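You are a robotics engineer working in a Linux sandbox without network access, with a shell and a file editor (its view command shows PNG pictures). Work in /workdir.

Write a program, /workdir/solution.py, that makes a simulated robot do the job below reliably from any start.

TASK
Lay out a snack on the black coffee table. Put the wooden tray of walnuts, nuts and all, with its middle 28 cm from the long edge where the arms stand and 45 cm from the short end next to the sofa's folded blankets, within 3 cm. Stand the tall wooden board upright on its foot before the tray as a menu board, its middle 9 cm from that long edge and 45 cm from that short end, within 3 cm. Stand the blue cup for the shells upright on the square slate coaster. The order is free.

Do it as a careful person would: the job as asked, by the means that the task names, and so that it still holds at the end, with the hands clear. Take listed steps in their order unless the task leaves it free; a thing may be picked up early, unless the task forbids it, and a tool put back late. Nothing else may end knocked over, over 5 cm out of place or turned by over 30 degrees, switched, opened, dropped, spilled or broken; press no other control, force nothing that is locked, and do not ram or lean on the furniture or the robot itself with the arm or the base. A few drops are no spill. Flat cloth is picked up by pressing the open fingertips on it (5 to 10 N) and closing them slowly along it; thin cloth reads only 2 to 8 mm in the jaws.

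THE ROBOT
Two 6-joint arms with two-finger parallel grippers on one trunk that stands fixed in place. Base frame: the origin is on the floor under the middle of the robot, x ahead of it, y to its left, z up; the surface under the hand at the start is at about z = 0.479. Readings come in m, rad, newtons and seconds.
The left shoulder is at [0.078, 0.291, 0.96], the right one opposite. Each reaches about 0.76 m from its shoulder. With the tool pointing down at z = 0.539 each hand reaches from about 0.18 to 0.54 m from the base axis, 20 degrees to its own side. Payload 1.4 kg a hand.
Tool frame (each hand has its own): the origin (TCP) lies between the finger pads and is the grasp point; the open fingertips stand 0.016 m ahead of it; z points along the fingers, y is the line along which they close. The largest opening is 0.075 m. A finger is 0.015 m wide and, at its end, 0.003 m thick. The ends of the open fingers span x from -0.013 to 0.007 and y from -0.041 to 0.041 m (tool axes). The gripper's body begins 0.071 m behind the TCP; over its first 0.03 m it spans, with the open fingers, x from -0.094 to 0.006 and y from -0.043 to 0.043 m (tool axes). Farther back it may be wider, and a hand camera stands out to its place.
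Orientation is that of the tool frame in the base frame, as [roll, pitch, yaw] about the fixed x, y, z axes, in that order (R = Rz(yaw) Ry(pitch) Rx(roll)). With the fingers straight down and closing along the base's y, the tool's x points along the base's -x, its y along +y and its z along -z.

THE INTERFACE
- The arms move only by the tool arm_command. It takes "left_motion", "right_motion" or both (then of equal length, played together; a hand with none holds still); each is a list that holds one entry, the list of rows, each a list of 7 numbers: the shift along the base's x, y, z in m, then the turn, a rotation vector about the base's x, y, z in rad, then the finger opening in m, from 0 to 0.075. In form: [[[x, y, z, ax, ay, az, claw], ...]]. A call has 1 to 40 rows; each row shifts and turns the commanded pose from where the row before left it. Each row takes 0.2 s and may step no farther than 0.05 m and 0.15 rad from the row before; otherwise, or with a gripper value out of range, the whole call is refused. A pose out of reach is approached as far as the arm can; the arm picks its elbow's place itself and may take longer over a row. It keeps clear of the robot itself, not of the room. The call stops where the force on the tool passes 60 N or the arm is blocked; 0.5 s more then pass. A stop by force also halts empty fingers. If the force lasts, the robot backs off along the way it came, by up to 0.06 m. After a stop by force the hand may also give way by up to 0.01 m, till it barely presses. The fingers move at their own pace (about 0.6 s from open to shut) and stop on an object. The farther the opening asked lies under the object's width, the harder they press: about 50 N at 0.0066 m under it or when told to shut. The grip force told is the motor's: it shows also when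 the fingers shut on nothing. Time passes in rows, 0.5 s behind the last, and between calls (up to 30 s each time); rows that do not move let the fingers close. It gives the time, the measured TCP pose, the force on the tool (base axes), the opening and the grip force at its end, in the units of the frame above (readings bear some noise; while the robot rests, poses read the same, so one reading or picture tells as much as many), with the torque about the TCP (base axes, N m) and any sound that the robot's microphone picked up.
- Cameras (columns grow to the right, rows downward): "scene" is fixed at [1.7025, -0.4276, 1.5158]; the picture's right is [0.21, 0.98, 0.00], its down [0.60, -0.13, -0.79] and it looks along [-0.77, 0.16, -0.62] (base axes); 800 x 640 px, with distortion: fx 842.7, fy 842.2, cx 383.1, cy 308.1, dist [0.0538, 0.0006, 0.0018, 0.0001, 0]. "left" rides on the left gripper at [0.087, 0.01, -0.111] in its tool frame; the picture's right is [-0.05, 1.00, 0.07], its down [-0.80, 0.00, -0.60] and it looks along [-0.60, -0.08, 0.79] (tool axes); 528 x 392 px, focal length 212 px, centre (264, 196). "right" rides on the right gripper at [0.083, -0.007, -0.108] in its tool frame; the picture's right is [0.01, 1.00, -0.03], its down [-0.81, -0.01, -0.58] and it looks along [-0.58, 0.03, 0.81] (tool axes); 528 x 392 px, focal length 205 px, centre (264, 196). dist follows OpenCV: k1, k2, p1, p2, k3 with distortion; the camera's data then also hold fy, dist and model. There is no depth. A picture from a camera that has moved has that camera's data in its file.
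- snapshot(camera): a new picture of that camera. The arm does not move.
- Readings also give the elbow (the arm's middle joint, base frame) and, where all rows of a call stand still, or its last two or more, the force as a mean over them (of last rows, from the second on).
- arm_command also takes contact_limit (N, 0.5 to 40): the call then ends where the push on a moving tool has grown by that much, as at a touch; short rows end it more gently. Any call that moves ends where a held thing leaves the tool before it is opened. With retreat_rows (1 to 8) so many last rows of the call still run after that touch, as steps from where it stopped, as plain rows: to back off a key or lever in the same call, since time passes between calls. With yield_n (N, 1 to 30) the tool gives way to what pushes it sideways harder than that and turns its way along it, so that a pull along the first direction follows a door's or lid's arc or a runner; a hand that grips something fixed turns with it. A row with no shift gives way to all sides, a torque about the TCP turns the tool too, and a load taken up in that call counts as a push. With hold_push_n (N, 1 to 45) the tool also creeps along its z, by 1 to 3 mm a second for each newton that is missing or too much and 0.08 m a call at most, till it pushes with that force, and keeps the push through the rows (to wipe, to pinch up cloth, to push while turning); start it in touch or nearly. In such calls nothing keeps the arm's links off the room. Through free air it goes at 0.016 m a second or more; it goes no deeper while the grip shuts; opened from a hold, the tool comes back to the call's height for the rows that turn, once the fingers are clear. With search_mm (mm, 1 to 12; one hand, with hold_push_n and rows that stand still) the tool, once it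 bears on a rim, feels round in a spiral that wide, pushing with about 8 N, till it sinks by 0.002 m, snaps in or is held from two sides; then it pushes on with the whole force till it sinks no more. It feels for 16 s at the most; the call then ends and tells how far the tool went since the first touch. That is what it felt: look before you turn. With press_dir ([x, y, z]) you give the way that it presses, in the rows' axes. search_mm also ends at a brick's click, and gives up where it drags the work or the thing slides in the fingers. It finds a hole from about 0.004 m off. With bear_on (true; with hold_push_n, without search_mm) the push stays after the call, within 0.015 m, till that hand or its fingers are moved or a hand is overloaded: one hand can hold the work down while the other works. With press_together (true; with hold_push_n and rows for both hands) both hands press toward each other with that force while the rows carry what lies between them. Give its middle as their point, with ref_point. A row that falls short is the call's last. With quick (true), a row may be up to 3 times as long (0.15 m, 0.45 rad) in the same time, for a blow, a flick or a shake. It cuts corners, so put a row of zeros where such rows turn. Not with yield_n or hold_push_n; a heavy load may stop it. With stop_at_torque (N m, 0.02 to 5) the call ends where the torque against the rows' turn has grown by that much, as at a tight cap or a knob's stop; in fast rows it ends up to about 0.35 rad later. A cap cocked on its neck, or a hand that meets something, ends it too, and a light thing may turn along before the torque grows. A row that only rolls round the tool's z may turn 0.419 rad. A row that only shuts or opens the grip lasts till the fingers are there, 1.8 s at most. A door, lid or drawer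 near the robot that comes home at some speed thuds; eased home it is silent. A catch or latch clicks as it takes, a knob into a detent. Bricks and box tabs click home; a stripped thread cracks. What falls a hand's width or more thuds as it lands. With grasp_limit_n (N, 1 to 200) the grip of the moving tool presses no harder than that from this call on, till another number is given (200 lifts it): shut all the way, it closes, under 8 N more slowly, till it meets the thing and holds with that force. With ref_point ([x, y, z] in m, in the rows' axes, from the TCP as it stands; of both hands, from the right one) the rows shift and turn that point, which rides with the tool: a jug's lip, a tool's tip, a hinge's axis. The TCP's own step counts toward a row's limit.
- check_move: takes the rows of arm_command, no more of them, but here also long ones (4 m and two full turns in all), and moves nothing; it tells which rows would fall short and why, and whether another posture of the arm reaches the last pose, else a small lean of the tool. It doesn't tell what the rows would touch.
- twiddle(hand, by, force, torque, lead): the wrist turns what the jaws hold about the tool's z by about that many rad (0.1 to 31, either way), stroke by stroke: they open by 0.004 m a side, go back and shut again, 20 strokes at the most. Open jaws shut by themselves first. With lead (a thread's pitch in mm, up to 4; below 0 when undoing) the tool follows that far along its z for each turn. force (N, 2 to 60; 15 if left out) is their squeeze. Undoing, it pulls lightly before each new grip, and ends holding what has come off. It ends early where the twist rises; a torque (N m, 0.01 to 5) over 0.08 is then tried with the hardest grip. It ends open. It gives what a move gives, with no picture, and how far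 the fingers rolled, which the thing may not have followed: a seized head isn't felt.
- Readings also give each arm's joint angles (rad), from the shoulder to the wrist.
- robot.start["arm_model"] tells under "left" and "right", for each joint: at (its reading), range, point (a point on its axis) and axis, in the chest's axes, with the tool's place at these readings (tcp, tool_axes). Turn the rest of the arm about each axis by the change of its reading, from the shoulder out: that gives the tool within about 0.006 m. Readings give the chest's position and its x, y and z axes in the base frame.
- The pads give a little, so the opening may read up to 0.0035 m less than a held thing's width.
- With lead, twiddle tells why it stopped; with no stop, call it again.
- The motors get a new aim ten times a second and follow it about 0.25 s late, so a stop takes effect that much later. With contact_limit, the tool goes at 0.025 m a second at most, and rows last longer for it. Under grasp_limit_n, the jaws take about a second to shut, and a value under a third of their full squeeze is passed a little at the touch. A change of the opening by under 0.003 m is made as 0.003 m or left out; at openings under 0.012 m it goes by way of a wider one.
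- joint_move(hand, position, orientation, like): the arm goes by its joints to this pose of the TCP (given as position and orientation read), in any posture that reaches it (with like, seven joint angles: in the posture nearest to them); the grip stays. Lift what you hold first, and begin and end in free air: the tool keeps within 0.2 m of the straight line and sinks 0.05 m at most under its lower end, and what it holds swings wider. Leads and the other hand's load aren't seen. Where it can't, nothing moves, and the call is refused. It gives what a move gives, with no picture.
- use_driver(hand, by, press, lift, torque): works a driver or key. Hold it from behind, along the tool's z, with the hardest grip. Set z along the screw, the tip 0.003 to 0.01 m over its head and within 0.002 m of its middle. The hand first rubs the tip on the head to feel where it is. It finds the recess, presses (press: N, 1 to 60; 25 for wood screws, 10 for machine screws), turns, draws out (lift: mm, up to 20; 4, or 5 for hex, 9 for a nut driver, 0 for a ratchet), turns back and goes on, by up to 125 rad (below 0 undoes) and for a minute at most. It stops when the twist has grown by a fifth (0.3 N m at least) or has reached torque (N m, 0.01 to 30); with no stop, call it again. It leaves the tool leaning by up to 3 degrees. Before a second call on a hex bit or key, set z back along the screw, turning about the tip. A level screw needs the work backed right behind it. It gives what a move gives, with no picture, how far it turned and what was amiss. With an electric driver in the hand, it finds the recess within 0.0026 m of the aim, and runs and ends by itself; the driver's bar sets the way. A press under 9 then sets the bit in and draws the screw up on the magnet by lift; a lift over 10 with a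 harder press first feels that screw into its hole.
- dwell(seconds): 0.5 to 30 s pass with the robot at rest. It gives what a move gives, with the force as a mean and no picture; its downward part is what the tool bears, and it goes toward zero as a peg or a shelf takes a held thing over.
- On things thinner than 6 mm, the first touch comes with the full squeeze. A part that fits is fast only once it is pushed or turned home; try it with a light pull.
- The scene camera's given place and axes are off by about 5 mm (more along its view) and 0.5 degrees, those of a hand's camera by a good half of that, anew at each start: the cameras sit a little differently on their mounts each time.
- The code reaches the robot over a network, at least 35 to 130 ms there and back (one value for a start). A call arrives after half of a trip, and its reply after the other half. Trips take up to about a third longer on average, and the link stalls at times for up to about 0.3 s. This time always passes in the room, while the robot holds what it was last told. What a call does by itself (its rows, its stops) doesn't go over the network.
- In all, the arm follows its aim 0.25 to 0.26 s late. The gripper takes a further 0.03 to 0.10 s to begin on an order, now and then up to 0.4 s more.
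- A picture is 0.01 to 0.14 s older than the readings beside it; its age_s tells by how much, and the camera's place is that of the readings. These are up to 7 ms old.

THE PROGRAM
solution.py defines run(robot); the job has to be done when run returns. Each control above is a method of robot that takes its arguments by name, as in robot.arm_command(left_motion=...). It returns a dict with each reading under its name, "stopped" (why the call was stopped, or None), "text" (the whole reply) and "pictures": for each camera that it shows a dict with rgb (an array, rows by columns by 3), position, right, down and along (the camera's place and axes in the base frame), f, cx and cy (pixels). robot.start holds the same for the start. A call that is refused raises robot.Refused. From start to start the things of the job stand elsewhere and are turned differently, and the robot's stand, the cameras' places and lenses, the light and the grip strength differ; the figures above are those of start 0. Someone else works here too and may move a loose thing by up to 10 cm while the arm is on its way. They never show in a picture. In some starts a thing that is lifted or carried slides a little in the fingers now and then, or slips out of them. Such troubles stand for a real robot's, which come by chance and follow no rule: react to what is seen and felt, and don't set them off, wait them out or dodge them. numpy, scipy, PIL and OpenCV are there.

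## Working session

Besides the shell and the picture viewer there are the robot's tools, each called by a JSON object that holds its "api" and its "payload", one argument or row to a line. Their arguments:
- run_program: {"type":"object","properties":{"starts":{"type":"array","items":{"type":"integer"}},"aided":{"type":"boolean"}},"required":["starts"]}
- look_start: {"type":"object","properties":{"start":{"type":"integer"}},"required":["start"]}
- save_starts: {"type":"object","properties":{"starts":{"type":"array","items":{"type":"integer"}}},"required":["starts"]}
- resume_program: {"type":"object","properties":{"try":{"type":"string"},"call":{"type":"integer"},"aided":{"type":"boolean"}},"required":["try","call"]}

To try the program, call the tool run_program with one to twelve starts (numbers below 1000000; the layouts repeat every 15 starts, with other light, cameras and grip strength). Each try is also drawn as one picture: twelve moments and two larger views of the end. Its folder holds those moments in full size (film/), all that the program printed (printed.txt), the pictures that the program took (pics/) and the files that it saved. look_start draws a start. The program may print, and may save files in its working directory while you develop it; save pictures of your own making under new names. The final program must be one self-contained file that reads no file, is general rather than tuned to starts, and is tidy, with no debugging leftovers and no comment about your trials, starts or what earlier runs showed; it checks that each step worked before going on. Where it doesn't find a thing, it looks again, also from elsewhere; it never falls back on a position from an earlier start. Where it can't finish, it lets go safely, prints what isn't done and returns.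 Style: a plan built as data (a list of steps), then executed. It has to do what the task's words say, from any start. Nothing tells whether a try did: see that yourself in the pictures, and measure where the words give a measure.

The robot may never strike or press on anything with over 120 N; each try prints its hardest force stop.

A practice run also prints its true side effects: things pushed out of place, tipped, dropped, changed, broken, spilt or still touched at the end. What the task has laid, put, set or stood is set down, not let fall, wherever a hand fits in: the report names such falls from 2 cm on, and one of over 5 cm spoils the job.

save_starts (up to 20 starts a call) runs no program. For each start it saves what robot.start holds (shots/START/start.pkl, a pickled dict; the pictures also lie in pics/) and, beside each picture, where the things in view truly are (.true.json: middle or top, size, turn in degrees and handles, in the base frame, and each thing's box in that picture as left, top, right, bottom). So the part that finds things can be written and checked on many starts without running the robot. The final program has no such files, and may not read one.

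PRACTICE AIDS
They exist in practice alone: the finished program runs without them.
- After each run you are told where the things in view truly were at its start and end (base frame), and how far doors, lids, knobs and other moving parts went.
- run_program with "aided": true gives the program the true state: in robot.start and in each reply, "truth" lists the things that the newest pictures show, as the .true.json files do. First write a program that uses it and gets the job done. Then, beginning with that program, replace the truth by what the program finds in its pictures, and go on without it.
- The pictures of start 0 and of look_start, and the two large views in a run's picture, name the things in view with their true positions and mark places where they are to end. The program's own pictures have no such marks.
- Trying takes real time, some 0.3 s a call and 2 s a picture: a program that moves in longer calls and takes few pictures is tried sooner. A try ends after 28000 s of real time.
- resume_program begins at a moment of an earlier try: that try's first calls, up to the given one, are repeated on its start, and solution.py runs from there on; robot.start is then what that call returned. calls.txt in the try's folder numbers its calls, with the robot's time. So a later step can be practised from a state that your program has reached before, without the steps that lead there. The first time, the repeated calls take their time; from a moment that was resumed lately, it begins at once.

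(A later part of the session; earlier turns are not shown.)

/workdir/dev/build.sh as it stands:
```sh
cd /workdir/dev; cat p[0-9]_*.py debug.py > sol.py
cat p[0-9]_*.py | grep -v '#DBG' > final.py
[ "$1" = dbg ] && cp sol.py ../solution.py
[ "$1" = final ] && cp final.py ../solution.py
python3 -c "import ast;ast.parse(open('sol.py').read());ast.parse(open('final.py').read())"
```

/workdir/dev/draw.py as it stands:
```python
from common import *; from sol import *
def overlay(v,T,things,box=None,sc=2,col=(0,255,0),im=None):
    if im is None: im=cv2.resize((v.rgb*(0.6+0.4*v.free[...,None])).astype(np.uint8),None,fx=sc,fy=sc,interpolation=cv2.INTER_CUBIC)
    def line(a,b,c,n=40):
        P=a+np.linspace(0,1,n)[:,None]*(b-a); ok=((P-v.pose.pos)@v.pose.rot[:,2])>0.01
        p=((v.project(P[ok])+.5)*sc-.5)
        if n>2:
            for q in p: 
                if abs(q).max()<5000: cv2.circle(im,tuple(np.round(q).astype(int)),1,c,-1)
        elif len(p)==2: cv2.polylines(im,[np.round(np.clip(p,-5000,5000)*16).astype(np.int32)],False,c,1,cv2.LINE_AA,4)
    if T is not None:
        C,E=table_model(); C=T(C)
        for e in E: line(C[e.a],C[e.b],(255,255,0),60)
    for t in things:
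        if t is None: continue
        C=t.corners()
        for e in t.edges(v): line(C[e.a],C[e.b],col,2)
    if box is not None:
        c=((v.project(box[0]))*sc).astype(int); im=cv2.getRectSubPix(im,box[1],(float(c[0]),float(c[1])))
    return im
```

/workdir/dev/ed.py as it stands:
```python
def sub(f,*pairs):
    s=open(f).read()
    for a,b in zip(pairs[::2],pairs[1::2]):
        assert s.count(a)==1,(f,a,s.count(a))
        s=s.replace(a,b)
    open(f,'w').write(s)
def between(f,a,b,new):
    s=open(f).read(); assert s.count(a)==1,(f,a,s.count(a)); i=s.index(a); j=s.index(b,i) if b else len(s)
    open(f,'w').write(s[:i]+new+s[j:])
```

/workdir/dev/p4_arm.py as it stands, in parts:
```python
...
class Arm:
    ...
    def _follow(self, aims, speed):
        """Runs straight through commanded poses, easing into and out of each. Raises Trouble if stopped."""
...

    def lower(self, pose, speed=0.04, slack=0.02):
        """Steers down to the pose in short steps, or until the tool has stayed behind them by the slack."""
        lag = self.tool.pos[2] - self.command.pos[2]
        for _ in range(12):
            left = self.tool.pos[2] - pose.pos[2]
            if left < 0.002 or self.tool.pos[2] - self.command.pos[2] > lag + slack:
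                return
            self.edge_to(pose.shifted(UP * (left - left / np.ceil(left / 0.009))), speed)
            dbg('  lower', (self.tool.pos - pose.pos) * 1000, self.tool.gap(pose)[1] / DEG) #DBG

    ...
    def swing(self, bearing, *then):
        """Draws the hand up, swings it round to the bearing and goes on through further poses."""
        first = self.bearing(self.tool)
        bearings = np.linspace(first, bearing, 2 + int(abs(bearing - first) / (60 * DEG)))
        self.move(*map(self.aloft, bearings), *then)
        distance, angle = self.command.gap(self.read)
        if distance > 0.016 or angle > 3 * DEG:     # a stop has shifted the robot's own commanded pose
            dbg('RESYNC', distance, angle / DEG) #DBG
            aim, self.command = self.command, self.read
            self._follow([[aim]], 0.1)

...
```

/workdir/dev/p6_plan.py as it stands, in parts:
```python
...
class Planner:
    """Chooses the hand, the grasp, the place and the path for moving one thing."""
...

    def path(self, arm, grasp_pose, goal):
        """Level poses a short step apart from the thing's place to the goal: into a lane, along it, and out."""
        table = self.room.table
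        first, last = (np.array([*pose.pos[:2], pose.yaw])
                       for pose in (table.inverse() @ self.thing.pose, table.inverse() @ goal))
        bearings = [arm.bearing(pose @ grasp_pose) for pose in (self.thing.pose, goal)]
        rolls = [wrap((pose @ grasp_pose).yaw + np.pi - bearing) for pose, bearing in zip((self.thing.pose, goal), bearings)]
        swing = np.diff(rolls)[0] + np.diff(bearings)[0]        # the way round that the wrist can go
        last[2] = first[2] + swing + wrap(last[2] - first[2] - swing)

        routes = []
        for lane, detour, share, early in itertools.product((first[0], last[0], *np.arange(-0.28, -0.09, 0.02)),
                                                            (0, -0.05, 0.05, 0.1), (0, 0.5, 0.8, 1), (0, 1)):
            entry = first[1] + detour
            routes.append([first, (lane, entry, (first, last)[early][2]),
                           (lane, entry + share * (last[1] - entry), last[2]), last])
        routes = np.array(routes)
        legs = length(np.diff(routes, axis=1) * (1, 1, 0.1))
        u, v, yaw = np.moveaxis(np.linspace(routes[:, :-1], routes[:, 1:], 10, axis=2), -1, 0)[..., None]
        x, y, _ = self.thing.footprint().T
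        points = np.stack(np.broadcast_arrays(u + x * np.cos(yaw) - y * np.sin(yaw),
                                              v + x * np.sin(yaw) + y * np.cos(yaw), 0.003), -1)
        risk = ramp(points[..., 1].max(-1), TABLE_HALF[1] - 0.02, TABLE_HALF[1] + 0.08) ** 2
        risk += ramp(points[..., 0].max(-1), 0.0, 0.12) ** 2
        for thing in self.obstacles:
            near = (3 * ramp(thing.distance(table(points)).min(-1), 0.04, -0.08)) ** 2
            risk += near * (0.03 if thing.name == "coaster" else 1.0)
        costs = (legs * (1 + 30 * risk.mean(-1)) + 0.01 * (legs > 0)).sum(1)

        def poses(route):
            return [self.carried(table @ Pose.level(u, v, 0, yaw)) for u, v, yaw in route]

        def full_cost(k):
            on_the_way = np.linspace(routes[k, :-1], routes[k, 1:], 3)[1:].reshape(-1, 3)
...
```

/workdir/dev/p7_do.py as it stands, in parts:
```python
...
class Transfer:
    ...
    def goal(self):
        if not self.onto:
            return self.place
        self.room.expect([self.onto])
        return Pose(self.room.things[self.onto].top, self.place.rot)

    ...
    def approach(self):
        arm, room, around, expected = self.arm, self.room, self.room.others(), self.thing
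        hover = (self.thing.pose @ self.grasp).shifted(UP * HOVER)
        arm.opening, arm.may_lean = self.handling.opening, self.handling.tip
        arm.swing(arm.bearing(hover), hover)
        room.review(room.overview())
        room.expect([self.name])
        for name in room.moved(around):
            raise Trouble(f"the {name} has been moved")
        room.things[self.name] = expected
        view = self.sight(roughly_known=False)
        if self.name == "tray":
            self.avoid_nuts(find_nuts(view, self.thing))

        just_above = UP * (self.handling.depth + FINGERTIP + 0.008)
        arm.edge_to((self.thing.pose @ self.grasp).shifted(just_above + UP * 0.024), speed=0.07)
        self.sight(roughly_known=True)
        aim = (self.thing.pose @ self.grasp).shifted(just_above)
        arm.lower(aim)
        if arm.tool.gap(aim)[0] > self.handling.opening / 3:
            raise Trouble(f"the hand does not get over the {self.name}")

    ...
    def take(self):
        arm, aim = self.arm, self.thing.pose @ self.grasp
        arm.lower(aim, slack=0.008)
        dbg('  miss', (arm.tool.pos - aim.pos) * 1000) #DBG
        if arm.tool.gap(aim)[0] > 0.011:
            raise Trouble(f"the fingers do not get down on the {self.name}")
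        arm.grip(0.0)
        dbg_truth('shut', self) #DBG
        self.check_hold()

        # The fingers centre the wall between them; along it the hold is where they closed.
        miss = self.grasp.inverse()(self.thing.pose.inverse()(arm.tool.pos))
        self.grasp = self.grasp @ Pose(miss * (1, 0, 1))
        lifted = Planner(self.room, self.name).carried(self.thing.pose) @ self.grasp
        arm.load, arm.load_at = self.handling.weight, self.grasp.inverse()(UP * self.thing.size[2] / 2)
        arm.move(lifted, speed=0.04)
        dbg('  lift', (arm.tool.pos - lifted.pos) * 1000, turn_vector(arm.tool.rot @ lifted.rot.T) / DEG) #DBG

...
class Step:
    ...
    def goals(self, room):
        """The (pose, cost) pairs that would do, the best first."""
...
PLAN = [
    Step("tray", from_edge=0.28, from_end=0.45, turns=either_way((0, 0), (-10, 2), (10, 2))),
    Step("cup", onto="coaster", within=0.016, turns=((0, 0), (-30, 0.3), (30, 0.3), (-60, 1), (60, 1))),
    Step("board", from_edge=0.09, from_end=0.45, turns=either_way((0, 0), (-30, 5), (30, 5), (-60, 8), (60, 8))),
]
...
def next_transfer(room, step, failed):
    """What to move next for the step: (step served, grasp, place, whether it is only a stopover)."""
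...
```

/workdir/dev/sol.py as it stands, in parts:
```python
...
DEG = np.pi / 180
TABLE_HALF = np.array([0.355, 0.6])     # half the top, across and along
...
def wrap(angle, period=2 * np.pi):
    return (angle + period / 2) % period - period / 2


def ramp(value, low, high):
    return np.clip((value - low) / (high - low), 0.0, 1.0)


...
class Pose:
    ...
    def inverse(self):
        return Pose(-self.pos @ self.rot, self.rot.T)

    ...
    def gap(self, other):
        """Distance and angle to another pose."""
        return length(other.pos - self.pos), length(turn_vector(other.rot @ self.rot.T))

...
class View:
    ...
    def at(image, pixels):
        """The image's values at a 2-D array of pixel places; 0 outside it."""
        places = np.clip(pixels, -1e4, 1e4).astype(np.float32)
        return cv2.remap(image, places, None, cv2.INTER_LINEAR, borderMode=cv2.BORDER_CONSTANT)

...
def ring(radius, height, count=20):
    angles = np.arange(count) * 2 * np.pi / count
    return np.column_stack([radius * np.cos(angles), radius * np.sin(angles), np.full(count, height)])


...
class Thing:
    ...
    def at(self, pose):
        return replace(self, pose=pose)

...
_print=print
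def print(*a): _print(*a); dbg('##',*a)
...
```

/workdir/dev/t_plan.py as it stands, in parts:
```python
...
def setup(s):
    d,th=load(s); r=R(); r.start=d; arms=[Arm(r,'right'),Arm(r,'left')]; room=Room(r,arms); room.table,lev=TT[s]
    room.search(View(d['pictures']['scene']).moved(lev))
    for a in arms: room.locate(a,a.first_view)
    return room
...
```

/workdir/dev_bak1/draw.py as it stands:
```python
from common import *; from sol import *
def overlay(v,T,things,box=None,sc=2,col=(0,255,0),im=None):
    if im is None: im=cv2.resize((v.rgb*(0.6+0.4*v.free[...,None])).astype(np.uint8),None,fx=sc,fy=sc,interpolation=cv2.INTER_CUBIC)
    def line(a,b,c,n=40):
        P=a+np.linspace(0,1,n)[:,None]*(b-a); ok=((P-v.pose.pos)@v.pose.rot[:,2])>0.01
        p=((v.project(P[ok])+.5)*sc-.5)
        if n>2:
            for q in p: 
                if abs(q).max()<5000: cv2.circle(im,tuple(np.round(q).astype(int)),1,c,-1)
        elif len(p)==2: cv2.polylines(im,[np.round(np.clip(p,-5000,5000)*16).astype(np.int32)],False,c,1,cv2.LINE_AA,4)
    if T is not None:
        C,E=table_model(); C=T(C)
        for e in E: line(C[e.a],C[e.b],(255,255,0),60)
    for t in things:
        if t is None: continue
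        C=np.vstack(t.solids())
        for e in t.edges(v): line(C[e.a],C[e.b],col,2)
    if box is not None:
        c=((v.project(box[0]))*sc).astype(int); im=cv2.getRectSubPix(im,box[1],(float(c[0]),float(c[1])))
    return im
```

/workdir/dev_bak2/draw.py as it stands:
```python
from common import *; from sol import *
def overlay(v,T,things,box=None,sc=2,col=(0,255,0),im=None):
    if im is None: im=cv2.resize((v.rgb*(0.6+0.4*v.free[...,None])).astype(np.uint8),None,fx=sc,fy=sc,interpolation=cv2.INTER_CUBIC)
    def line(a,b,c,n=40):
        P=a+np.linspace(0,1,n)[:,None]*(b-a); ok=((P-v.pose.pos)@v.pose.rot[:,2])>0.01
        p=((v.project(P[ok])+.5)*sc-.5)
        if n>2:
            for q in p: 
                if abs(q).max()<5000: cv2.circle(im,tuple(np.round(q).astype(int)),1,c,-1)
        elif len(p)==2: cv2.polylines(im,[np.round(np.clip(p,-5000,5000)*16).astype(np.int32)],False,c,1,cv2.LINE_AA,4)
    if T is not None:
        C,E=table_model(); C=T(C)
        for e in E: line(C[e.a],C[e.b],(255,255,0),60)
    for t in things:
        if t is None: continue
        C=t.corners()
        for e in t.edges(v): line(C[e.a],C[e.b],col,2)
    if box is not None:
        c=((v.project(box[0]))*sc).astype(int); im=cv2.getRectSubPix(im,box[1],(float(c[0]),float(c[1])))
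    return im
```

```bash
cd /workdir/dev && cat > /tmp/e1.py <<'E'
from ed import *
sub('p4_arm.py',
'''    def lower(self, pose, speed=0.04, slack=0.02):
        """Steers down to the pose in short steps, or until the tool has stayed behind them by the slack."""
''','''    def lower(self, pose, speed=0.04):
        """Steers down to the pose in short steps, or until the tool stays farther behind than friction explains."""
''','> lag + slack:','> lag + 0.018:',
'self._follow([[aim]], 0.1)','self._follow([aim], 0.1)')
sub('p7_do.py','arm.lower(aim, slack=0.008)','arm.lower(aim)')
sub('p6_plan.py',
'''        routes = []
        for lane, detour, share, early in itertools.product((first[0], last[0], *np.arange(-0.28, -0.09, 0.02)),
                                                            (0, -0.05, 0.05, 0.1), (0, 0.5, 0.8, 1), (0, 1)):
            entry = first[1] + detour
            routes.append([first, (lane, entry, (first, last)[early][2]),
                           (lane, entry + share * (last[1] - entry), last[2]), last])
''','''        routes, doorsteps = [], self.doorsteps(goal)
        for lane, detour, yaw in itertools.product((first[0], last[0], *np.arange(-0.28, -0.09, 0.02)),
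                                                   (0, -0.05, 0.05, 0.1), (first[2], last[2])):
            entry = first[1] + detour
            exits = doorsteps or [(lane, entry + share * (last[1] - entry)) for share in (0, 0.5, 0.8, 1)]
            routes += [[first, (lane, entry, yaw), (u, v, last[2]), last] for u, v in exits]
''',
'''        risk += ramp(points[..., 0].max(-1), 0.0, 0.12) ** 2
''','''        risk += ramp(points[..., 0].max(-1), 0.0, 0.12) ** 2
        risk += ramp(u[..., 0], 0.05 - TABLE_HALF[0], -TABLE_HALF[0]) ** 2
''',
'''    def path(self, arm''','''    def doorsteps(self, goal):
        """For a way onto the coaster, the places squarely before its sides: a shove from there does not turn it."""
        for coaster in (thing for thing in self.obstacles if thing.name == "coaster"):
            distance = (coaster.size[0] + self.thing.size[0]) / 2
            if goal.gap(coaster.pose)[0] < distance < self.thing.pose.gap(coaster.pose)[0]:
                return list((self.room.table.inverse() @ coaster.pose)(ring(distance, 0, 4))[:, :2])
        return []

    def path(self, arm''')
E
PYTHONPATH=. python3 /tmp/e1.py && sh build.sh dbg && cat > t_door.py <<'E'
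from t_plan import *
for s in range(15,30):
    room=setup(s); st=PLAN[0]; room.things['tray']=room.things['tray'].at(st.goals(room)[0][0])
    sv,g,pl,stop=next_transfer(room,PLAN[1],[]); n=len(Planner(room,'cup').path(g.arm,g.pose,pl))
    sol._print(s,stop,n,L[-1][1],np.round(L[-1][2:],2),round(wrap(room.things['coaster'].pose.yaw-room.table.yaw,np.pi/2)/DEG))
E
time python3 t_door.py
```

```text
15 False 10 [[-321.0, -223.0, 0.0], [-247.0, -173.0, 0.0], [-222.0, -134.0, 0.0], [-247.0, -52.0, 0.0]] [0.4 0.4] 18
16 False 10 [[-291.0, -220.0, 0.0], [-220.0, -170.0, 0.0], [-205.0, -120.0, -0.0], [-259.0, -56.0, -0.0]] [0.4 0.4] 40
17 False 7 [[-287.0, -162.0, 0.0], [-287.0, -162.0, 0.0], [-260.0, -101.0, 0.0], [-229.0, -22.0, 0.0]] [0.3 0.3] -21
18 False 9 [[-213.0, -253.0, 0.0], [-213.0, -253.0, 0.0], [-291.0, -168.0, 0.0], [-315.0, -89.0, 0.0]] [0.3 0.3] 17
19 False 7 [[-292.0, -165.0, 0.0], [-292.0, -165.0, 0.0], [-245.0, -134.0, 0.0], [-256.0, -51.0, 0.0]] [0.3 0.3] 8
20 False 6 [[-278.0, -249.0, 0.0], [-278.0, -249.0, 0.0], [-264.0, -204.0, -0.0], [-235.0, -126.0, -0.0]] [0.2 0.2] -20
21 False 8 [[-302.0, -230.0, 0.0], [-302.0, -230.0, 0.0], [-300.0, -144.0, 0.0], [-256.0, -72.0, 0.0]] [0.3 0.3] -31
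22 False 8 [[-198.0, -230.0, 0.0], [-198.0, -230.0, 0.0], [-267.0, -153.0, 0.0], [-263.0, -68.0, 0.0]] [0.3 0.3] -3
23 False 8 [[-196.0, -211.0, 0.0], [-196.0, -211.0, 0.0], [-183.0, -113.0, 0.0], [-233.0, -45.0, 0.0]] [0.3 0.3] 36
24 False 10 [[-271.0, -230.0, -0.0], [-271.0, -230.0, -0.0], [-215.0, -112.0, -0.0], [-225.0, -29.0, -0.0]] [0.3 0.3] 6
25 False 10 [[-288.0, -192.0, 0.0], [-220.0, -142.0, -0.0], [-218.0, -108.0, -0.0], [-269.0, -42.0, -0.0]] [0.3 0.3] 38
26 False 7 [[-288.0, -224.0, 0.0], [-288.0, -224.0, 0.0], [-232.0, -181.0, 0.0], [-220.0, -97.0, 0.0]] [0.3 0.3] -8
27 False 11 [[-323.0, -178.0, 0.0], [-260.0, -178.0, 0.0], [-187.0, -141.0, 0.0], [-196.0, -57.0, 0.0]] [0.4 0.4] 6
28 False 7 [[-261.0, -228.0, -0.0], [-261.0, -228.0, -0.0], [-270.0, -151.0, -0.0], [-278.0, -67.0, -0.0]] [0.3 0.3] 5
29 False 9 [[-310.0, -247.0, -0.0], [-310.0, -247.0, -0.0], [-270.0, -138.0, -0.0], [-219.0, -71.0, -0.0]] [0.3 0.3] -37
real	0m39.058s
user	0m38.348s
sys	0m0.552s
```

```bash
cd /workdir; ls runs/015_start42 | head -20; ls runs | sed 's/.*start//' | sort -n | uniq | tr '\n' ' '
```

```text
calls.txt
dbg.txt
film
film.png
moves.txt
pics
printed.txt
solution.py
texts.txt
views.pkl
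0 1 2 3 4 5 6 7 8 9 10 11 12 13 14 17 18 20 23 27 29 32 33 42 
```

{"api": "run_program", "payload": {
  "starts": [12,42,34,35,36,37,38,39,40,41],
  "aided": true
}}

```text
start 12: the program ran to its end; ended at 343 s after 314 calls; force stops 0; side effects: none; picture: runs/016_start12/film.png
truly, at the start (base frame, m): nut tray middle [0.61, -0.184, 0.492], turned -95.0 degrees; coffee table top top [0.668, -0.093, 0.477], turned -95.0 degrees; bread board on its foot middle [0.57, 0.362, 0.661], turned -5.0 degrees; stoneware cup middle [0.333, -0.245, 0.52], turned -16.0 degrees; slate coaster middle [0.469, -0.135, 0.48], turned -87.0 degrees; walnut middle [0.564, -0.202, 0.499], turned -15.0 degrees; walnut middle [0.568, -0.158, 0.499], turned -55.0 degrees; walnut middle [0.561, -0.246, 0.499], turned 25.0 degrees; walnut middle [0.572, -0.114, 0.499], turned -95.0 degrees; walnut middle [0.609, -0.206, 0.499], turned 145.0 degrees; walnut middle [0.611, -0.162, 0.499], turned 105.0 degrees; walnut middle [0.604, -0.249, 0.499], turned -175.0 degrees; walnut middle [0.616, -0.118, 0.499], turned 65.0 degrees; walnut middle [0.652, -0.209, 0.499], turned -55.0 degrees; walnut middle [0.655, -0.166, 0.499], turned -95.0 degrees; walnut middle [0.648, -0.253, 0.499], turned -15.0 degrees
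truly, at the end (base frame, m): nut tray middle [0.592, 0.064, 0.492], turned -94.0 degrees; coffee table top top [0.668, -0.093, 0.477], turned -95.0 degrees; bread board on its foot middle [0.41, 0.075, 0.661], turned -95.0 degrees; stoneware cup middle [0.472, -0.126, 0.526], turned -29.0 degrees; slate coaster middle [0.474, -0.128, 0.48], turned -94.0 degrees
truly, parts that move: keepsake box hasp turns from 0 (shut) to 100 (open) degrees: -0 at the start, -0 to -0 on the way, -0 at the end
tray: the right arm stopped in row 4 (right hand): the held thing left the tool; the commanded pose is now the measured one; looking again
tray: done, 10 mm from its mark
cup: done, 2 mm from its mark
board: done, 5 mm from its mark

start 42: the program ran to its end; ended at 303 s after 286 calls; force stops 0; side effects: none; picture: runs/016_start42/film.png
truly, at the start (base frame, m): nut tray middle [0.61, -0.184, 0.492], turned -95.0 degrees; coffee table top top [0.668, -0.093, 0.477], turned -95.0 degrees; bread board on its foot middle [0.57, 0.362, 0.661], turned -5.0 degrees; stoneware cup middle [0.333, -0.245, 0.52], turned -16.0 degrees; slate coaster middle [0.469, -0.135, 0.48], turned -87.0 degrees; walnut middle [0.564, -0.202, 0.499], turned -15.0 degrees; walnut middle [0.561, -0.246, 0.499], turned 25.0 degrees; walnut middle [0.568, -0.158, 0.499], turned -55.0 degrees; walnut middle [0.572, -0.114, 0.499], turned -95.0 degrees; walnut middle [0.609, -0.206, 0.499], turned 145.0 degrees; walnut middle [0.604, -0.249, 0.499], turned -175.0 degrees; walnut middle [0.611, -0.162, 0.499], turned 105.0 degrees; walnut middle [0.616, -0.118, 0.499], turned 65.0 degrees; key fob middle [0.736, -0.238, 0.564], turned -95.0 degrees; walnut middle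 [0.652, -0.209, 0.499], turned -55.0 degrees; walnut middle [0.648, -0.253, 0.499], turned -15.0 degrees
truly, at the end (base frame, m): nut tray middle [0.59, 0.066, 0.492], turned -95.0 degrees; coffee table top top [0.668, -0.093, 0.477], turned -95.0 degrees; bread board on its foot middle [0.411, 0.08, 0.661], turned -96.0 degrees; stoneware cup middle [0.467, -0.133, 0.526], turned -25.0 degrees; slate coaster middle [0.469, -0.135, 0.48], turned -87.0 degrees
truly, parts that move: keepsake box hasp turns from 0 (shut) to 100 (open) degrees: -0 at the start, -0 to -0 on the way, -0 at the end
cup: the cup is not under the hand; looking again
tray: done, 12 mm from its mark
cup: done, 3 mm from its mark
board: done, 8 mm from its mark

start 34: the program ran to its end; ended at 273 s after 248 calls; force stops 0; side effects: none; picture: runs/016_start34/film.png
truly, at the start (base frame, m): nut tray middle [0.564, -0.304, 0.496], turned -96.0 degrees; coffee table top top [0.624, -0.215, 0.481], turned -96.0 degrees; bread board on its foot middle [0.536, 0.162, 0.66], turned -6.0 degrees; stoneware cup middle [0.311, -0.349, 0.523], turned -79.0 degrees; slate coaster middle [0.369, -0.241, 0.484], turned 91.0 degrees; walnut middle [0.522, -0.277, 0.502], turned -56.0 degrees; walnut middle [0.517, -0.321, 0.503], turned -16.0 degrees; walnut middle [0.527, -0.233, 0.503], turned -96.0 degrees; walnut middle [0.513, -0.365, 0.503], turned 24.0 degrees; walnut middle [0.566, -0.282, 0.503], turned 104.0 degrees; walnut middle [0.562, -0.326, 0.503], turned 144.0 degrees; walnut middle [0.571, -0.238, 0.503], turned 64.0 degrees; walnut middle [0.556, -0.369, 0.502], turned -176.0 degrees; walnut middle [0.61, -0.287, 0.503], turned -96.0 degrees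; walnut middle [0.605, -0.331, 0.503], turned -56.0 degrees; walnut middle [0.615, -0.243, 0.503], turned -136.0 degrees
truly, at the end (base frame, m): nut tray middle [0.562, -0.042, 0.496], turned -96.0 degrees; coffee table top top [0.624, -0.215, 0.481], turned -96.0 degrees; bread board on its foot middle [0.377, -0.041, 0.66], turned -96.0 degrees; stoneware cup middle [0.372, -0.239, 0.528], turned -108.0 degrees; slate coaster middle [0.369, -0.241, 0.484], turned 91.0 degrees
truly, parts that move: keepsake box hasp turns from 0 (shut) to 100 (open) degrees: -0 at the start, -0 to -0 on the way, -0 at the end
tray: the tray has slid in the fingers; looking again
tray: done, 13 mm from its mark
cup: done, 6 mm from its mark
board: done, 1 mm from its mark

start 35: the program ran to its end; ended at 263 s after 233 calls; force stops 0; side effects: none; picture: runs/016_start35/film.png
truly, at the start (base frame, m): nut tray middle [0.551, -0.132, 0.491], turned -84.0 degrees; coffee table top top [0.59, -0.032, 0.476], turned -84.0 degrees; bread board on its foot middle [0.33, 0.43, 0.647], turned 6.0 degrees; stoneware cup middle [0.339, -0.306, 0.518], turned -91.0 degrees; slate coaster middle [0.376, -0.18, 0.479], turned -103.0 degrees; walnut middle [0.509, -0.159, 0.498], turned -4.0 degrees; walnut middle [0.504, -0.115, 0.498], turned -44.0 degrees; walnut middle [0.515, -0.203, 0.498], turned 36.0 degrees; walnut middle [0.5, -0.071, 0.499], turned -84.0 degrees; walnut middle [0.554, -0.154, 0.498], turned 156.0 degrees; walnut middle [0.548, -0.11, 0.498], turned 116.0 degrees; walnut middle [0.558, -0.197, 0.498], turned -164.0 degrees; walnut middle [0.543, -0.066, 0.498], turned 76.0 degrees; walnut middle [0.597, -0.149, 0.498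], turned -44.0 degrees; walnut middle [0.592, -0.106, 0.498], turned -84.0 degrees; walnut middle [0.601, -0.193, 0.498], turned -4.0 degrees
truly, at the end (base frame, m): nut tray middle [0.489, 0.119, 0.491], turned -83.0 degrees; coffee table top top [0.59, -0.032, 0.476], turned -84.0 degrees; bread board on its foot middle [0.301, 0.091, 0.646], turned -83.0 degrees; stoneware cup middle [0.37, -0.18, 0.524], turned -94.0 degrees; slate coaster middle [0.376, -0.18, 0.479], turned -103.0 degrees
truly, parts that move: keepsake box hasp turns from 0 (shut) to 100 (open) degrees: -0 at the start, -0 to -0 on the way, -0 at the end
tray: done, 10 mm from its mark
cup: done, 5 mm from its mark
board: done, 9 mm from its mark

start 36: the program ran to its end; ended at 401 s after 340 calls; force stops 0; side effects: none; picture: runs/016_start36/film.png
truly, at the start (base frame, m): nut tray middle [0.534, -0.221, 0.501], turned -89.0 degrees; coffee table top top [0.583, -0.125, 0.486], turned -89.0 degrees; bread board on its foot middle [0.392, 0.365, 0.658], turned 1.0 degrees; stoneware cup middle [0.285, -0.358, 0.529], turned -87.0 degrees; slate coaster middle [0.334, -0.202, 0.489], turned 60.0 degrees; walnut middle [0.49, -0.155, 0.508], turned -89.0 degrees; watch middle [0.633, -0.155, 0.579], turned -94.0 degrees; walnut middle [0.534, -0.155, 0.508], turned 71.0 degrees; walnut middle [0.49, -0.199, 0.507], turned -49.0 degrees; keepsake box hasp middle [0.621, -0.146, 0.549], turned to -0.0 degrees (shut 0.0, open 100.0); walnut middle [0.491, -0.243, 0.508], turned -9.0 degrees; walnut middle [0.492, -0.288, 0.508], turned 31.0 degrees; walnut middle [0.578, -0.154, 0.508], turned -129.0 degrees; walnut middle [0.534, -0.199, 0.508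], turned 111.0 degrees; walnut middle [0.536, -0.243, 0.508], turned 151.0 degrees; walnut middle [0.535, -0.287, 0.508], turned -169.0 degrees
truly, at the end (base frame, m): nut tray middle [0.501, 0.031, 0.501], turned -89.0 degrees; coffee table top top [0.583, -0.125, 0.486], turned -89.0 degrees; bread board on its foot middle [0.312, 0.023, 0.658], turned -89.0 degrees; stoneware cup middle [0.334, -0.199, 0.535], turned -64.0 degrees; slate coaster middle [0.338, -0.199, 0.489], turned 59.0 degrees
truly, parts that move: keepsake box hasp turns from 0 (shut) to 100 (open) degrees: -0 at the start, -0 to -0 on the way, -0 at the end
cup: the cup has slid in the fingers; looking again
cup: the cup is not under the hand; looking again
board: the left arm falls short of its aim; looking again
board: the left arm falls short of its aim; looking again
tray: done, 6 mm from its mark
cup: done, 3 mm from its mark
board: done, 1 mm from its mark

start 37: the program ran to its end; ended at 237 s after 205 calls; force stops 0; side effects: none; picture: runs/016_start37/film.png
truly, at the start (base frame, m): nut tray middle [0.519, -0.189, 0.499], turned -92.0 degrees; coffee table top top [0.571, -0.095, 0.484], turned -92.0 degrees; bread board on its foot middle [0.508, 0.241, 0.674], turned -2.0 degrees; stoneware cup middle [0.369, -0.32, 0.529], turned 29.0 degrees; slate coaster middle [0.31, -0.158, 0.487], turned -5.0 degrees; walnut middle [0.473, -0.254, 0.506], turned 28.0 degrees; walnut middle [0.474, -0.209, 0.506], turned -12.0 degrees; walnut middle [0.475, -0.165, 0.505], turned -52.0 degrees; walnut middle [0.516, -0.254, 0.506], turned -172.0 degrees; key fob middle [0.647, -0.235, 0.571], turned -92.0 degrees; walnut middle [0.519, -0.211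, 0.506], turned 148.0 degrees; walnut middle [0.519, -0.167, 0.506], turned 108.0 degrees; walnut middle [0.477, -0.121, 0.506], turned -92.0 degrees; walnut middle [0.56, -0.256, 0.506], turned -12.0 degrees; walnut middle [0.562, -0.212, 0.506], turned -52.0 degrees; walnut middle [0.521, -0.122, 0.506], turned 68.0 degrees
truly, at the end (base frame, m): nut tray middle [0.498, 0.066, 0.499], turned -93.0 degrees; coffee table top top [0.571, -0.095, 0.484], turned -92.0 degrees; bread board on its foot middle [0.304, 0.066, 0.674], turned -92.0 degrees; stoneware cup middle [0.305, -0.157, 0.534], turned 23.0 degrees; slate coaster middle [0.31, -0.158, 0.487], turned -5.0 degrees
truly, parts that move: keepsake box hasp turns from 0 (shut) to 100 (open) degrees: -0 at the start, -0 to -0 on the way, -0 at the end
tray: done, 7 mm from its mark
cup: done, 0 mm from its mark
board: done, 8 mm from its mark

start 38: the program ran to its end; ended at 326 s after 309 calls; force stops 0; side effects: none; picture: runs/016_start38/film.png
truly, at the start (base frame, m): nut tray middle [0.611, -0.116, 0.498], turned -84.0 degrees; coffee table top top [0.65, -0.016, 0.483], turned -84.0 degrees; bread board on its foot middle [0.392, 0.409, 0.66], turned 6.0 degrees; stoneware cup middle [0.479, -0.25, 0.526], turned 72.0 degrees; slate coaster middle [0.427, -0.089, 0.486], turned 42.0 degrees; walnut middle [0.565, -0.099, 0.504], turned -44.0 degrees; walnut middle [0.57, -0.143, 0.505], turned -4.0 degrees; walnut middle [0.56, -0.055, 0.505], turned -84.0 degrees; walnut middle [0.575, -0.187, 0.505], turned 36.0 degrees; walnut middle [0.609, -0.094, 0.505], turned 116.0 degrees; walnut middle [0.615, -0.138, 0.505], turned 156.0 degrees; walnut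 middle [0.604, -0.05, 0.505], turned 76.0 degrees; walnut middle [0.618, -0.182, 0.505], turned -164.0 degrees; walnut middle [0.652, -0.09, 0.505], turned -84.0 degrees; walnut middle [0.658, -0.133, 0.505], turned -44.0 degrees; walnut middle [0.648, -0.046, 0.505], turned -124.0 degrees
truly, at the end (base frame, m): nut tray middle [0.555, 0.126, 0.498], turned -84.0 degrees; coffee table top top [0.65, -0.016, 0.483], turned -84.0 degrees; bread board on its foot middle [0.37, 0.101, 0.66], turned -84.0 degrees; stoneware cup middle [0.431, -0.086, 0.532], turned 82.0 degrees; slate coaster middle [0.429, -0.087, 0.486], turned 42.0 degrees
truly, parts that move: keepsake box hasp turns from 0 (shut) to 100 (open) degrees: -0 at the start, -0 to -0 on the way, -0 at the end
cup: the right arm stopped in row 4 (right hand): the held thing left the tool; the commanded pose is now the measured one; looking again
tray: done, 1 mm from its mark
cup: done, 8 mm from its mark
board: done, 5 mm from its mark

start 39: the program ran to its end; ended at 236 s after 215 calls; force stops 0; side effects: none; picture: runs/016_start39/film.png
truly, at the start (base frame, m): nut tray middle [0.548, -0.217, 0.5], turned -87.0 degrees; coffee table top top [0.592, -0.12, 0.485], turned -87.0 degrees; bread board on its foot middle [0.343, 0.267, 0.662], turned 3.0 degrees; stoneware cup middle [0.333, -0.366, 0.528], turned -80.0 degrees; slate coaster middle [0.373, -0.164, 0.488], turned 10.0 degrees; walnut middle [0.502, -0.198, 0.507], turned -47.0 degrees; walnut middle [0.505, -0.242, 0.507], turned -7.0 degrees; walnut middle [0.5, -0.154, 0.507], turned -87.0 degrees; walnut middle [0.508, -0.286, 0.507], turned 33.0 degrees; walnut middle [0.546, -0.195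, 0.507], turned 113.0 degrees; walnut middle [0.55, -0.239, 0.507], turned 153.0 degrees; walnut middle [0.544, -0.151, 0.507], turned 73.0 degrees; walnut middle [0.551, -0.283, 0.507], turned -167.0 degrees; walnut middle [0.59, -0.193, 0.507], turned -87.0 degrees; walnut middle [0.593, -0.237, 0.507], turned -47.0 degrees; walnut middle [0.588, -0.149, 0.507], turned -127.0 degrees
truly, at the end (base frame, m): nut tray middle [0.505, 0.036, 0.5], turned -86.0 degrees; coffee table top top [0.592, -0.12, 0.485], turned -87.0 degrees; bread board on its foot middle [0.318, 0.019, 0.662], turned -87.0 degrees; stoneware cup middle [0.371, -0.162, 0.534], turned -84.0 degrees; slate coaster middle [0.373, -0.164, 0.488], turned 10.0 degrees
truly, parts that move: keepsake box hasp turns from 0 (shut) to 100 (open) degrees: -0 at the start, -0 to -0 on the way, -0 at the end
tray: done, 8 mm from its mark
cup: done, 2 mm from its mark
board: done, 8 mm from its mark

start 40: the program ran to its end; ended at 230 s after 206 calls; force stops 0; side effects: none; picture: runs/016_start40/film.png
truly, at the start (base frame, m): nut tray middle [0.552, -0.138, 0.485], turned -88.0 degrees; coffee table top top [0.598, -0.041, 0.47], turned -88.0 degrees; bread board on its foot middle [0.351, 0.417, 0.656], turned 2.0 degrees; stoneware cup middle [0.316, -0.246, 0.514], turned 24.0 degrees; slate coaster middle [0.334, -0.095, 0.473], turned -141.0 degrees; walnut middle [0.511, -0.206, 0.492], turned 32.0 degrees; walnut middle [0.509, -0.162, 0.492], turned -8.0 degrees; walnut middle [0.507, -0.117, 0.492], turned -48.0 degrees; walnut middle [0.555, -0.203, 0.492], turned -168.0 degrees; walnut middle [0.554, -0.16, 0.492], turned 152.0 degrees; walnut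 middle [0.506, -0.073, 0.492], turned -88.0 degrees; walnut middle [0.551, -0.116, 0.492], turned 112.0 degrees; key fob middle [0.677, -0.188, 0.564], turned -88.0 degrees; walnut middle [0.55, -0.071, 0.492], turned 72.0 degrees; walnut middle [0.598, -0.202, 0.492], turned -8.0 degrees; walnut middle [0.597, -0.158, 0.492], turned -48.0 degrees
truly, at the end (base frame, m): nut tray middle [0.502, 0.105, 0.485], turned -88.0 degrees; coffee table top top [0.598, -0.041, 0.47], turned -88.0 degrees; bread board on its foot middle [0.322, 0.104, 0.656], turned -88.0 degrees; stoneware cup middle [0.334, -0.093, 0.52], turned 22.0 degrees; slate coaster middle [0.334, -0.095, 0.473], turned -141.0 degrees
truly, parts that move: keepsake box hasp turns from 0 (shut) to 100 (open) degrees: -0 at the start, -0 to -0 on the way, -0 at the end
tray: done, 12 mm from its mark
cup: done, 4 mm from its mark
board: done, 3 mm from its mark

start 41: the program ran to its end; ended at 256 s after 209 calls; force stops 0; side effects: none; picture: runs/016_start41/film.png
truly, at the start (base frame, m): nut tray middle [0.553, -0.133, 0.497], turned -88.0 degrees; coffee table top top [0.599, -0.036, 0.482], turned -88.0 degrees; bread board on its foot middle [0.417, 0.353, 0.655], turned 2.0 degrees; stoneware cup middle [0.324, -0.273, 0.526], turned 172.0 degrees; slate coaster middle [0.39, -0.144, 0.485], turned -7.0 degrees; walnut middle [0.512, -0.201, 0.503], turned 32.0 degrees; walnut middle [0.51, -0.157, 0.503], turned -8.0 degrees; walnut middle [0.508, -0.113, 0.503], turned -48.0 degrees; walnut middle [0.555, -0.199, 0.503], turned -168.0 degrees; walnut middle [0.555, -0.155, 0.503], turned 152.0 degrees; walnut middle [0.507, -0.068, 0.504],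 turned -88.0 degrees; walnut middle [0.552, -0.111, 0.503], turned 112.0 degrees; walnut middle [0.599, -0.198, 0.503], turned -8.0 degrees; walnut middle [0.55, -0.067, 0.504], turned 72.0 degrees; walnut middle [0.598, -0.154, 0.504], turned -48.0 degrees; key fob middle [0.688, -0.166, 0.565], turned -88.0 degrees
truly, at the end (base frame, m): nut tray middle [0.507, 0.113, 0.497], turned -89.0 degrees; coffee table top top [0.599, -0.036, 0.482], turned -88.0 degrees; bread board on its foot middle [0.32, 0.109, 0.655], turned -88.0 degrees; stoneware cup middle [0.388, -0.142, 0.532], turned 162.0 degrees; slate coaster middle [0.39, -0.144, 0.485], turned -7.0 degrees
truly, parts that move: keepsake box hasp turns from 0 (shut) to 100 (open) degrees: -0 at the start, -0 to -0 on the way, -0 at the end
cup: the cup is not under the hand; looking again
tray: done, 8 mm from its mark
cup: done, 5 mm from its mark
board: done, 10 mm from its mark
```

```bash
cd /workdir && awk '/STEP board/{f=1} f' runs/016_start36/dbg.txt | grep -v "  lower\|  loc" | cut -c1-170 | head -90
```

```text
STEP board miss 353 V[80]
direct 0.0606 left 0
 plan board left [-270.  155.    0.] False [ -0.    3.  317.5] 12 [101, 89]
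doubt cup 0.999 0.328 0.489 (array([-253. ,  -68.9,    0. ]), 0.40671032742940344)
lost cup
  sight [ 1.7 -0.3 -0. ] 1.21e-06 0.505 V[83]
  sight [ 0.8 -0.3 -0. ] 1.21e-06 0.466 V[85]
  miss [-0.   0.  -0.2]
  * shut t 230 w 16.9 est [-186.   497.9  169.8] tilt 0.1 TRUE [-182.4  492.3  172. ] tilt 0 low 0
  lift [12.   1.9 12.2] [ 0.5 -2.8 -0.1]
doubt cup 1 0.329 0.489 (array([-253.1,  -68.9,    0. ]), 0.4071344158880482)
lost cup
  scene [ -2.3  -8.3 -13.1] 0.398
  * watch t 232 w 16.9 est [-168.7  490.3  186.4] tilt 2.7 TRUE [-176.4  493.2  172. ] tilt 0 low 0
route [[-161.0, 492.0, 89.0], [-220.0, 442.0, -0.0], [-220.0, 442.0, -0.0], [-270.0, 155.0, -0.0]] 0.485 0.494
  step [-2.5  2.7  2.2] 1.44
  step [7.1 1.  2. ] 1.29
doubt cup 1 0.328 0.489 (array([-253. ,  -68.8,    0. ]), 0.40609102605158787)
lost cup
  scene [-2.8 -2.9  1.3] 0.425
  * watch t 237 w 16.9 est [-168.4  486.8  190.4] tilt 1.4 TRUE [-175.4  492.1  176. ] tilt 2 low -1
  step [9.6 3.  2.9] 2.4
doubt cup 1 0.331 0.489 (array([-253. ,  -68.9,    0. ]), 0.41053009424815107)
  scene [0.6 3.  0.6] 0.486
  * watch t 239 w 16.9 est [-170.2  484.1  190.7] tilt 2.7 TRUE [-173.6  484.1  175. ] tilt 3 low -1
  step [ 8.9 -1.9  1.9] 2.36
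doubt cup 0.999 0.331 0.489 (array([-253.1,  -68.8,    0. ]), 0.41157378382068627)
  scene [  1.2   3.6 -10.8] 0.549
  * watch t 242 w 16.9 est [-175.9  466.7  178.3] tilt 2.3 TRUE [-175.9  465.1  174. ] tilt 3 low 0
  * low t 247 w 16.9 est [-170.3  471.7  175.8] tilt 0.2 TRUE [-170.8  469.1  172. ] tilt 0 low 0
  feel [1.6 2.3 6.6] 0.2 [0.6, 1.1, 8.9]
  * set t 252 w 16.9 est [-166.8  474.5  177.1] tilt 0.6 TRUE [-169.8  469.   172. ] tilt 0 low 0
  * free t 259 w 65 est [-165.3  475.6  170. ] tilt 0.0 TRUE [-169.8  469.   172. ] tilt 0 low 0
## board: the left arm falls short of its aim; looking again
doubt cup 0.999 0.338 0.489 (array([-253. ,  -68.9,    0. ]), 0.41268304025114116)
STEP board miss 333 V[94]
direct 1.16 left 0
 plan board left [-270.  155.    0.] False [ -0.   3. 316.] 12 [90, 88]
doubt cup 0.999 0.334 0.489 (array([-253. ,  -68.8,    0. ]), 0.4088661197870392)
  sight [ 6.2 -7.8  0.1] 1.48e-06 0.542 V[97]
  sight [ 0.2 -0.3  0. ] 1.48e-06 0.47 V[99]
  miss [ 0.3 -0.1 -0.1]
  * shut t 290 w 16.9 est [-171.8  466.6  167.6] tilt 0.1 TRUE [-170.9  468.1  172. ] tilt 0 low 0
  lift [10.1 -0.1 12.1] [-0.2 -2.3  0.2]
doubt cup 0.999 0.328 0.489 (array([-253.1,  -68.8,    0. ]), 0.4105864533424523)
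  scene [ 0.6 -3.2 -2.1] 0.415
  * watch t 292 w 17.2 est [-154.4  461.6  197.4] tilt 2.2 TRUE [-157.9  465.8  172. ] tilt 1 low 0
route [[-148.0, 460.0, 38.0], [-220.0, 410.0, 0.0], [-220.0, 410.0, 0.0], [-270.0, 155.0, 0.0]] 0.392 0.392
  step [ 6.9  3.4 11.1] 2.37
doubt cup 0.999 0.335 0.489 (array([-253.1,  -68.8,    0. ]), 0.41265413373522364)
  scene [ 1.3 -2.1 -2.4] 0.427
  * watch t 295 w 16.9 est [-146.9  458.   196.1] tilt 2.4 TRUE [-150.9  462.7  174. ] tilt 2 low -1
  step [21.   4.9 10. ] 4.37
doubt cup 0.999 0.331 0.489 (array([-253. ,  -68.8,    0. ]), 0.4065869508085235)
  scene [ -0.2   0.9 -10. ] 0.431
  * watch t 297 w 16.9 est [-144.9  454.6  187.7] tilt 4.6 TRUE [-146.1  455.6  176. ] tilt 4 low -1
  * low t 303 w 16.9 est [-130.9  458.9  185. ] tilt 0.2 TRUE [-133.   460.4  174. ] tilt 2 low -1
  feel [ 0.4  1.2 15. ] 0.2 [-1.6, 2.1, 11.7]
  * set t 308 w 16.9 est [-130.5  460.6  186.1] tilt 0.5 TRUE [-134.   460.4  174. ] tilt 1 low -1
  * free t 315 w 65 est [-129.1  460.   170.2] tilt 0.0 TRUE [-133.9  463.4  172. ] tilt 0 low 0
## board: the left arm falls short of its aim; looking again
doubt cup 0.999 0.33 0.489 (array([-253.1,  -68.9,    0. ]), 0.407951867590748)
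STEP board miss 340 V[106]
direct 2.21 left 0
 plan board left [-270.  155.    0.] False [ -0.    3.  316.4] 12 [83, 93]
doubt cup 0.999 0.332 0.489 (array([-253.1,  -68.8,    0. ]), 0.41213278438173584)
  sight [ 3.7 -7.5  0. ] 0 0.513 V[109]
  sight [-0.7  2.5  0. ] 0 0.426 V[111]
  miss [0.3 0.  0.1]
  * shut t 345 w 16.9 est [-137.   463.9  170.8] tilt 0.2 TRUE [-134.   462.4  172. ] tilt 0 low 0
  lift [ 5.4 -0.   4.3] [ 0.1 -1.2 -0. ]
doubt cup 0.999 0.332 0.489 (array([-253. ,  -68.8,    0. ]), 0.4072646848372176)
  scene [-1.6  3.3  1.7] 0.526
  * watch t 348 w 16.9 est [-130.1  465.2  195. ] tilt 0.9 TRUE [-126.9  463.3  192. ] tilt 1 low 19
route [[-127.0, 465.0, 26.0], [-220.0, 415.0, 0.0], [-220.0, 415.0, 0.0], [-270.0, 155.0, 0.0]] 0.399 0.4
  step [3.1 2.9 3.2] 0.583
  step [ 0.1 -0.5 -1.3] 0.356
  step [-1.4 -0.6 -0.6] 0.207
doubt cup 0.999 0.333 0.489 (array([-253. ,  -68.7,    0. ]), 0.41084581113671714)
  scene [-4.4  3.8 -6.6] 0.582
  * watch t 353 w 16.9 est [-188.4  440.1  181.9] tilt 0.2 TRUE [-180.4  434.2  186. ] tilt 0 low 14
  step [-1.6 -0.6 -2. ] 0.296
  step [2.9 0.4 2. ] 0.309
  step [-1.  -1.  -0.1] 0.391
doubt cup 0.999 0.339 0.489 (array([-253.1,  -68.8,    0. ]), 0.4184834082754284)
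  scene [-1.9  2.6  2. ] 0.579
  * watch t 358 w 16.9 est [-219.2  413.4  190.9] tilt 0.2 TRUE [-212.9  409.8  193. ] tilt 0 low 21
  step [-0.2 -1.2 -0.8] 0.456
  step [-1.1  0.6 -1. ] 0.577
  step [-1.8 -1.3  0.1] 0.399
```

```bash
cd /workdir && cat > dev/ev.py <<'E'
import sys,numpy as np
# lines: start  tray x y  table x y turned  board x y  cup x y z  coaster x y z
for l in sys.stdin:
    if not l.strip(): continue
    s,tx,ty,X,Y,T,bx,by,cx,cy,cz,ox,oy,oz=map(float,l.split())
    a=np.radians(T+90); R=np.array([[np.cos(a),np.sin(a)],[-np.sin(a),np.cos(a)]])
    t=R@[tx-X,ty-Y]-[-.08,.155]; b=R@[bx-X,by-Y]-[-.27,.155]
    print(int(s),'tray',(t*1000).round(),round(1000*np.hypot(*t)),'board',(b*1000).round(),round(1000*np.hypot(*b)),'cup',round(1000*np.hypot(cx-ox,cy-oy)),'dz',round(1000*(cz-oz)))
E
python3 dev/ev.py <<'E'
12 .592 .064 .668 -.093 -95 .41 .075 .472 -.126 .526 .474 -.128 .48
42 .59 .066 .668 -.093 -95 .411 .08 .467 -.133 .526 .469 -.135 .48
34 .562 -.042 .624 -.215 -96 .377 -.041 .372 -.239 .528 .369 -.241 .484
35 .489 .119 .59 -.032 -84 .301 .091 .37 -.18 .524 .376 -.18 .479
36 .501 .031 .583 -.125 -89 .312 .023 .334 -.199 .535 .338 -.199 .489
37 .498 .066 .571 -.095 -92 .304 .066 .305 -.157 .534 .31 -.158 .487
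38 .555 .126 .65 -.016 -84 .37 .101 .431 -.086 .532 .429 -.087 .486
39 .505 .036 .592 -.12 -87 .318 .019 .371 -.162 .534 .373 -.164 .488
40 .502 .105 .598 -.041 -88 .322 .104 .334 -.093 .52 .334 -.095 .473
41 .507 .113 .599 -.036 -88 .32 .109 .388 -.142 .532 .39 -.144 .485
E
```

```text
12 tray [-9. -5.] 11 board [ -2. -10.] 10 cup 3 dz 46
42 tray [-12.  -3.] 12 board [-1. -5.] 5 cup 3 dz 46
34 tray [ 0. 11.] 11 board [ 6. -8.] 10 cup 4 dz 44
35 tray [-5.  6.] 7 board [-5. -2.] 5 cup 6 dz 45
36 tray [1. 2.] 3 board [ 2. -2.] 3 cup 4 dz 46
37 tray [1. 3.] 4 board [-2. -3.] 4 cup 5 dz 47
38 tray [ 0. -4.] 4 board [ 4. -9.] 10 cup 2 dz 46
39 tray [1. 5.] 5 board [ 4. -2.] 4 cup 3 dz 46
40 tray [-11.  -6.] 12 board [-1. -0.] 1 cup 2 dz 47
41 tray [-7. -3.] 7 board [-4. -0.] 4 cup 3 dz 47
```

```bash
cd /workdir && python3 dev/show.py 016_start36 86 100 2>&1 | tail -3; grep -n "V\[" runs/016_start36/dbg.txt | awk -F'V\\[' '{print $2" "substr($1,1,60)}' | sed -n '50,75p'; grep "found\|sight" runs/016_start36/dbg.txt | head -20
```

```text
76] 177:  loc [ -0.3 -12.1   4.7] [ 3.  -0.1 -5.3] [27.7 23.9] 
78] 178:  held [0. 0. 0.] [ 0. -0. -0.] 0.461 
79] 189:STEP cup miss 2.93 
80] 191:STEP board miss 353 
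81] 196:  loc [-3.2 -2.6  1.7] [-0.1 -1.5 -0. ] [44.2 44.1 44.2 
83] 197:  sight [ 1.7 -0.3 -0. ] 1.21e-06 0.505 
85] 199:  sight [ 0.8 -0.3 -0. ] 1.21e-06 0.466 
86] 214:  loc [-2.6 -4.5  1.6] [-0.2 -1.4 -0. ] [43.5 43.5] 
88] 222:  loc [-2.4 -4.3  1.6] [-0.2 -1.5  0.2] [47.9 47.6] 
90] 227:  loc [-5.3 -3.8  1.6] [-0.2 -1.9  0.1] [45.5 45.5] 
92] 232:  loc [-1.9 -1.9  1.6] [-0.5 -2.  -0.4] [45.3 45.3] 
94] 244:STEP board miss 333 
95] 248:  loc [-0.1 -6.4  7.2] [ 0.2 -0.9  0. ] [45.5 45.5 45.5 
97] 249:  sight [ 6.2 -7.8  0.1] 1.48e-06 0.542 
99] 251:  sight [ 0.2 -0.3  0. ] 1.48e-06 0.47 
100] 265:  loc [-0.6 -8.   6.3] [-0.1 -0.7 -0.3] [51. 51.] 
102] 271:  loc [ 1.1 -6.3  6.3] [-0.  -0.9 -0.1] [49.2 49.1] 
104] 276:  loc [ 1.5 -4.1  6.3] [ 0.  -1.2  0.1] [44.3 44.4] 
106] 288:STEP board miss 340 
107] 292:  loc [-1.7 -6.4  6.7] [-0.  -1.1  0.1] [46.  46.  45.7 
109] 293:  sight [ 3.7 -7.5  0. ] 0 0.513 
111] 295:  sight [-0.7  2.5  0. ] 0 0.426 
112] 310:  loc [-0.9 -8.2  5.3] [-0.2 -0.7 -0.1] [46.2 46.2] 
114] 318:  loc [-2.1 -3.7  5.3] [ 0.  -0.9  0.1] [41.7 41.7] 
116] 325:  loc [-2.5 -3.6  5.3] [ 0.2 -1.1  0.1] [40.9 40.9] 
118] 332:  loc [-1.3 -4.5  5.3] [ 0.2 -1.1  0. ] [41.8 41.7] 
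found box [182.4 -24.9   0. ] [269.4 332.7  91.2] 0.405
found tray [-50.4 -92.8   0. ] [150.2 200.2  30. ] 0.71
found board [-188.7  498.3    0. ] [ 77.9 212.5 341.5] 0.62
found cup [-299.2 -228.4    0. ] [75.8 75.8 85.7] 0.489
found coaster [-252.4  -72.7    0. ] [92.1 92.1  5.9] 0.665
  sight [ 0.3 -1.3 -0.1] 0.035 0.621 V[6]
  sight [ 0.1 -0.4 -0.2] 0.134 0.623 V[8]
  sight [ 0.1 -0.   0. ] 0.245 0.663 V[28]
  sight [-1.9  0.1  0.1] 0.145 0.652 V[30]
  sight [-1.4 -0.5  0.1] 0.409 0.635 V[40]
  sight [-6.2  6.4 -0.1] 0.404 0.0015 V[42]
  sight [ 0.4  0.1 -0. ] 0.0768 0.66 V[46]
  sight [-0.   0.1  0. ] 0.0632 0.638 V[48]
  sight [ 1.7 -0.3 -0. ] 1.21e-06 0.505 V[83]
  sight [ 0.8 -0.3 -0. ] 1.21e-06 0.466 V[85]
  sight [ 6.2 -7.8  0.1] 1.48e-06 0.542 V[97]
  sight [ 0.2 -0.3  0. ] 1.48e-06 0.47 V[99]
  sight [ 3.7 -7.5  0. ] 0 0.513 V[109]
  sight [-0.7  2.5  0. ] 0 0.426 V[111]
```

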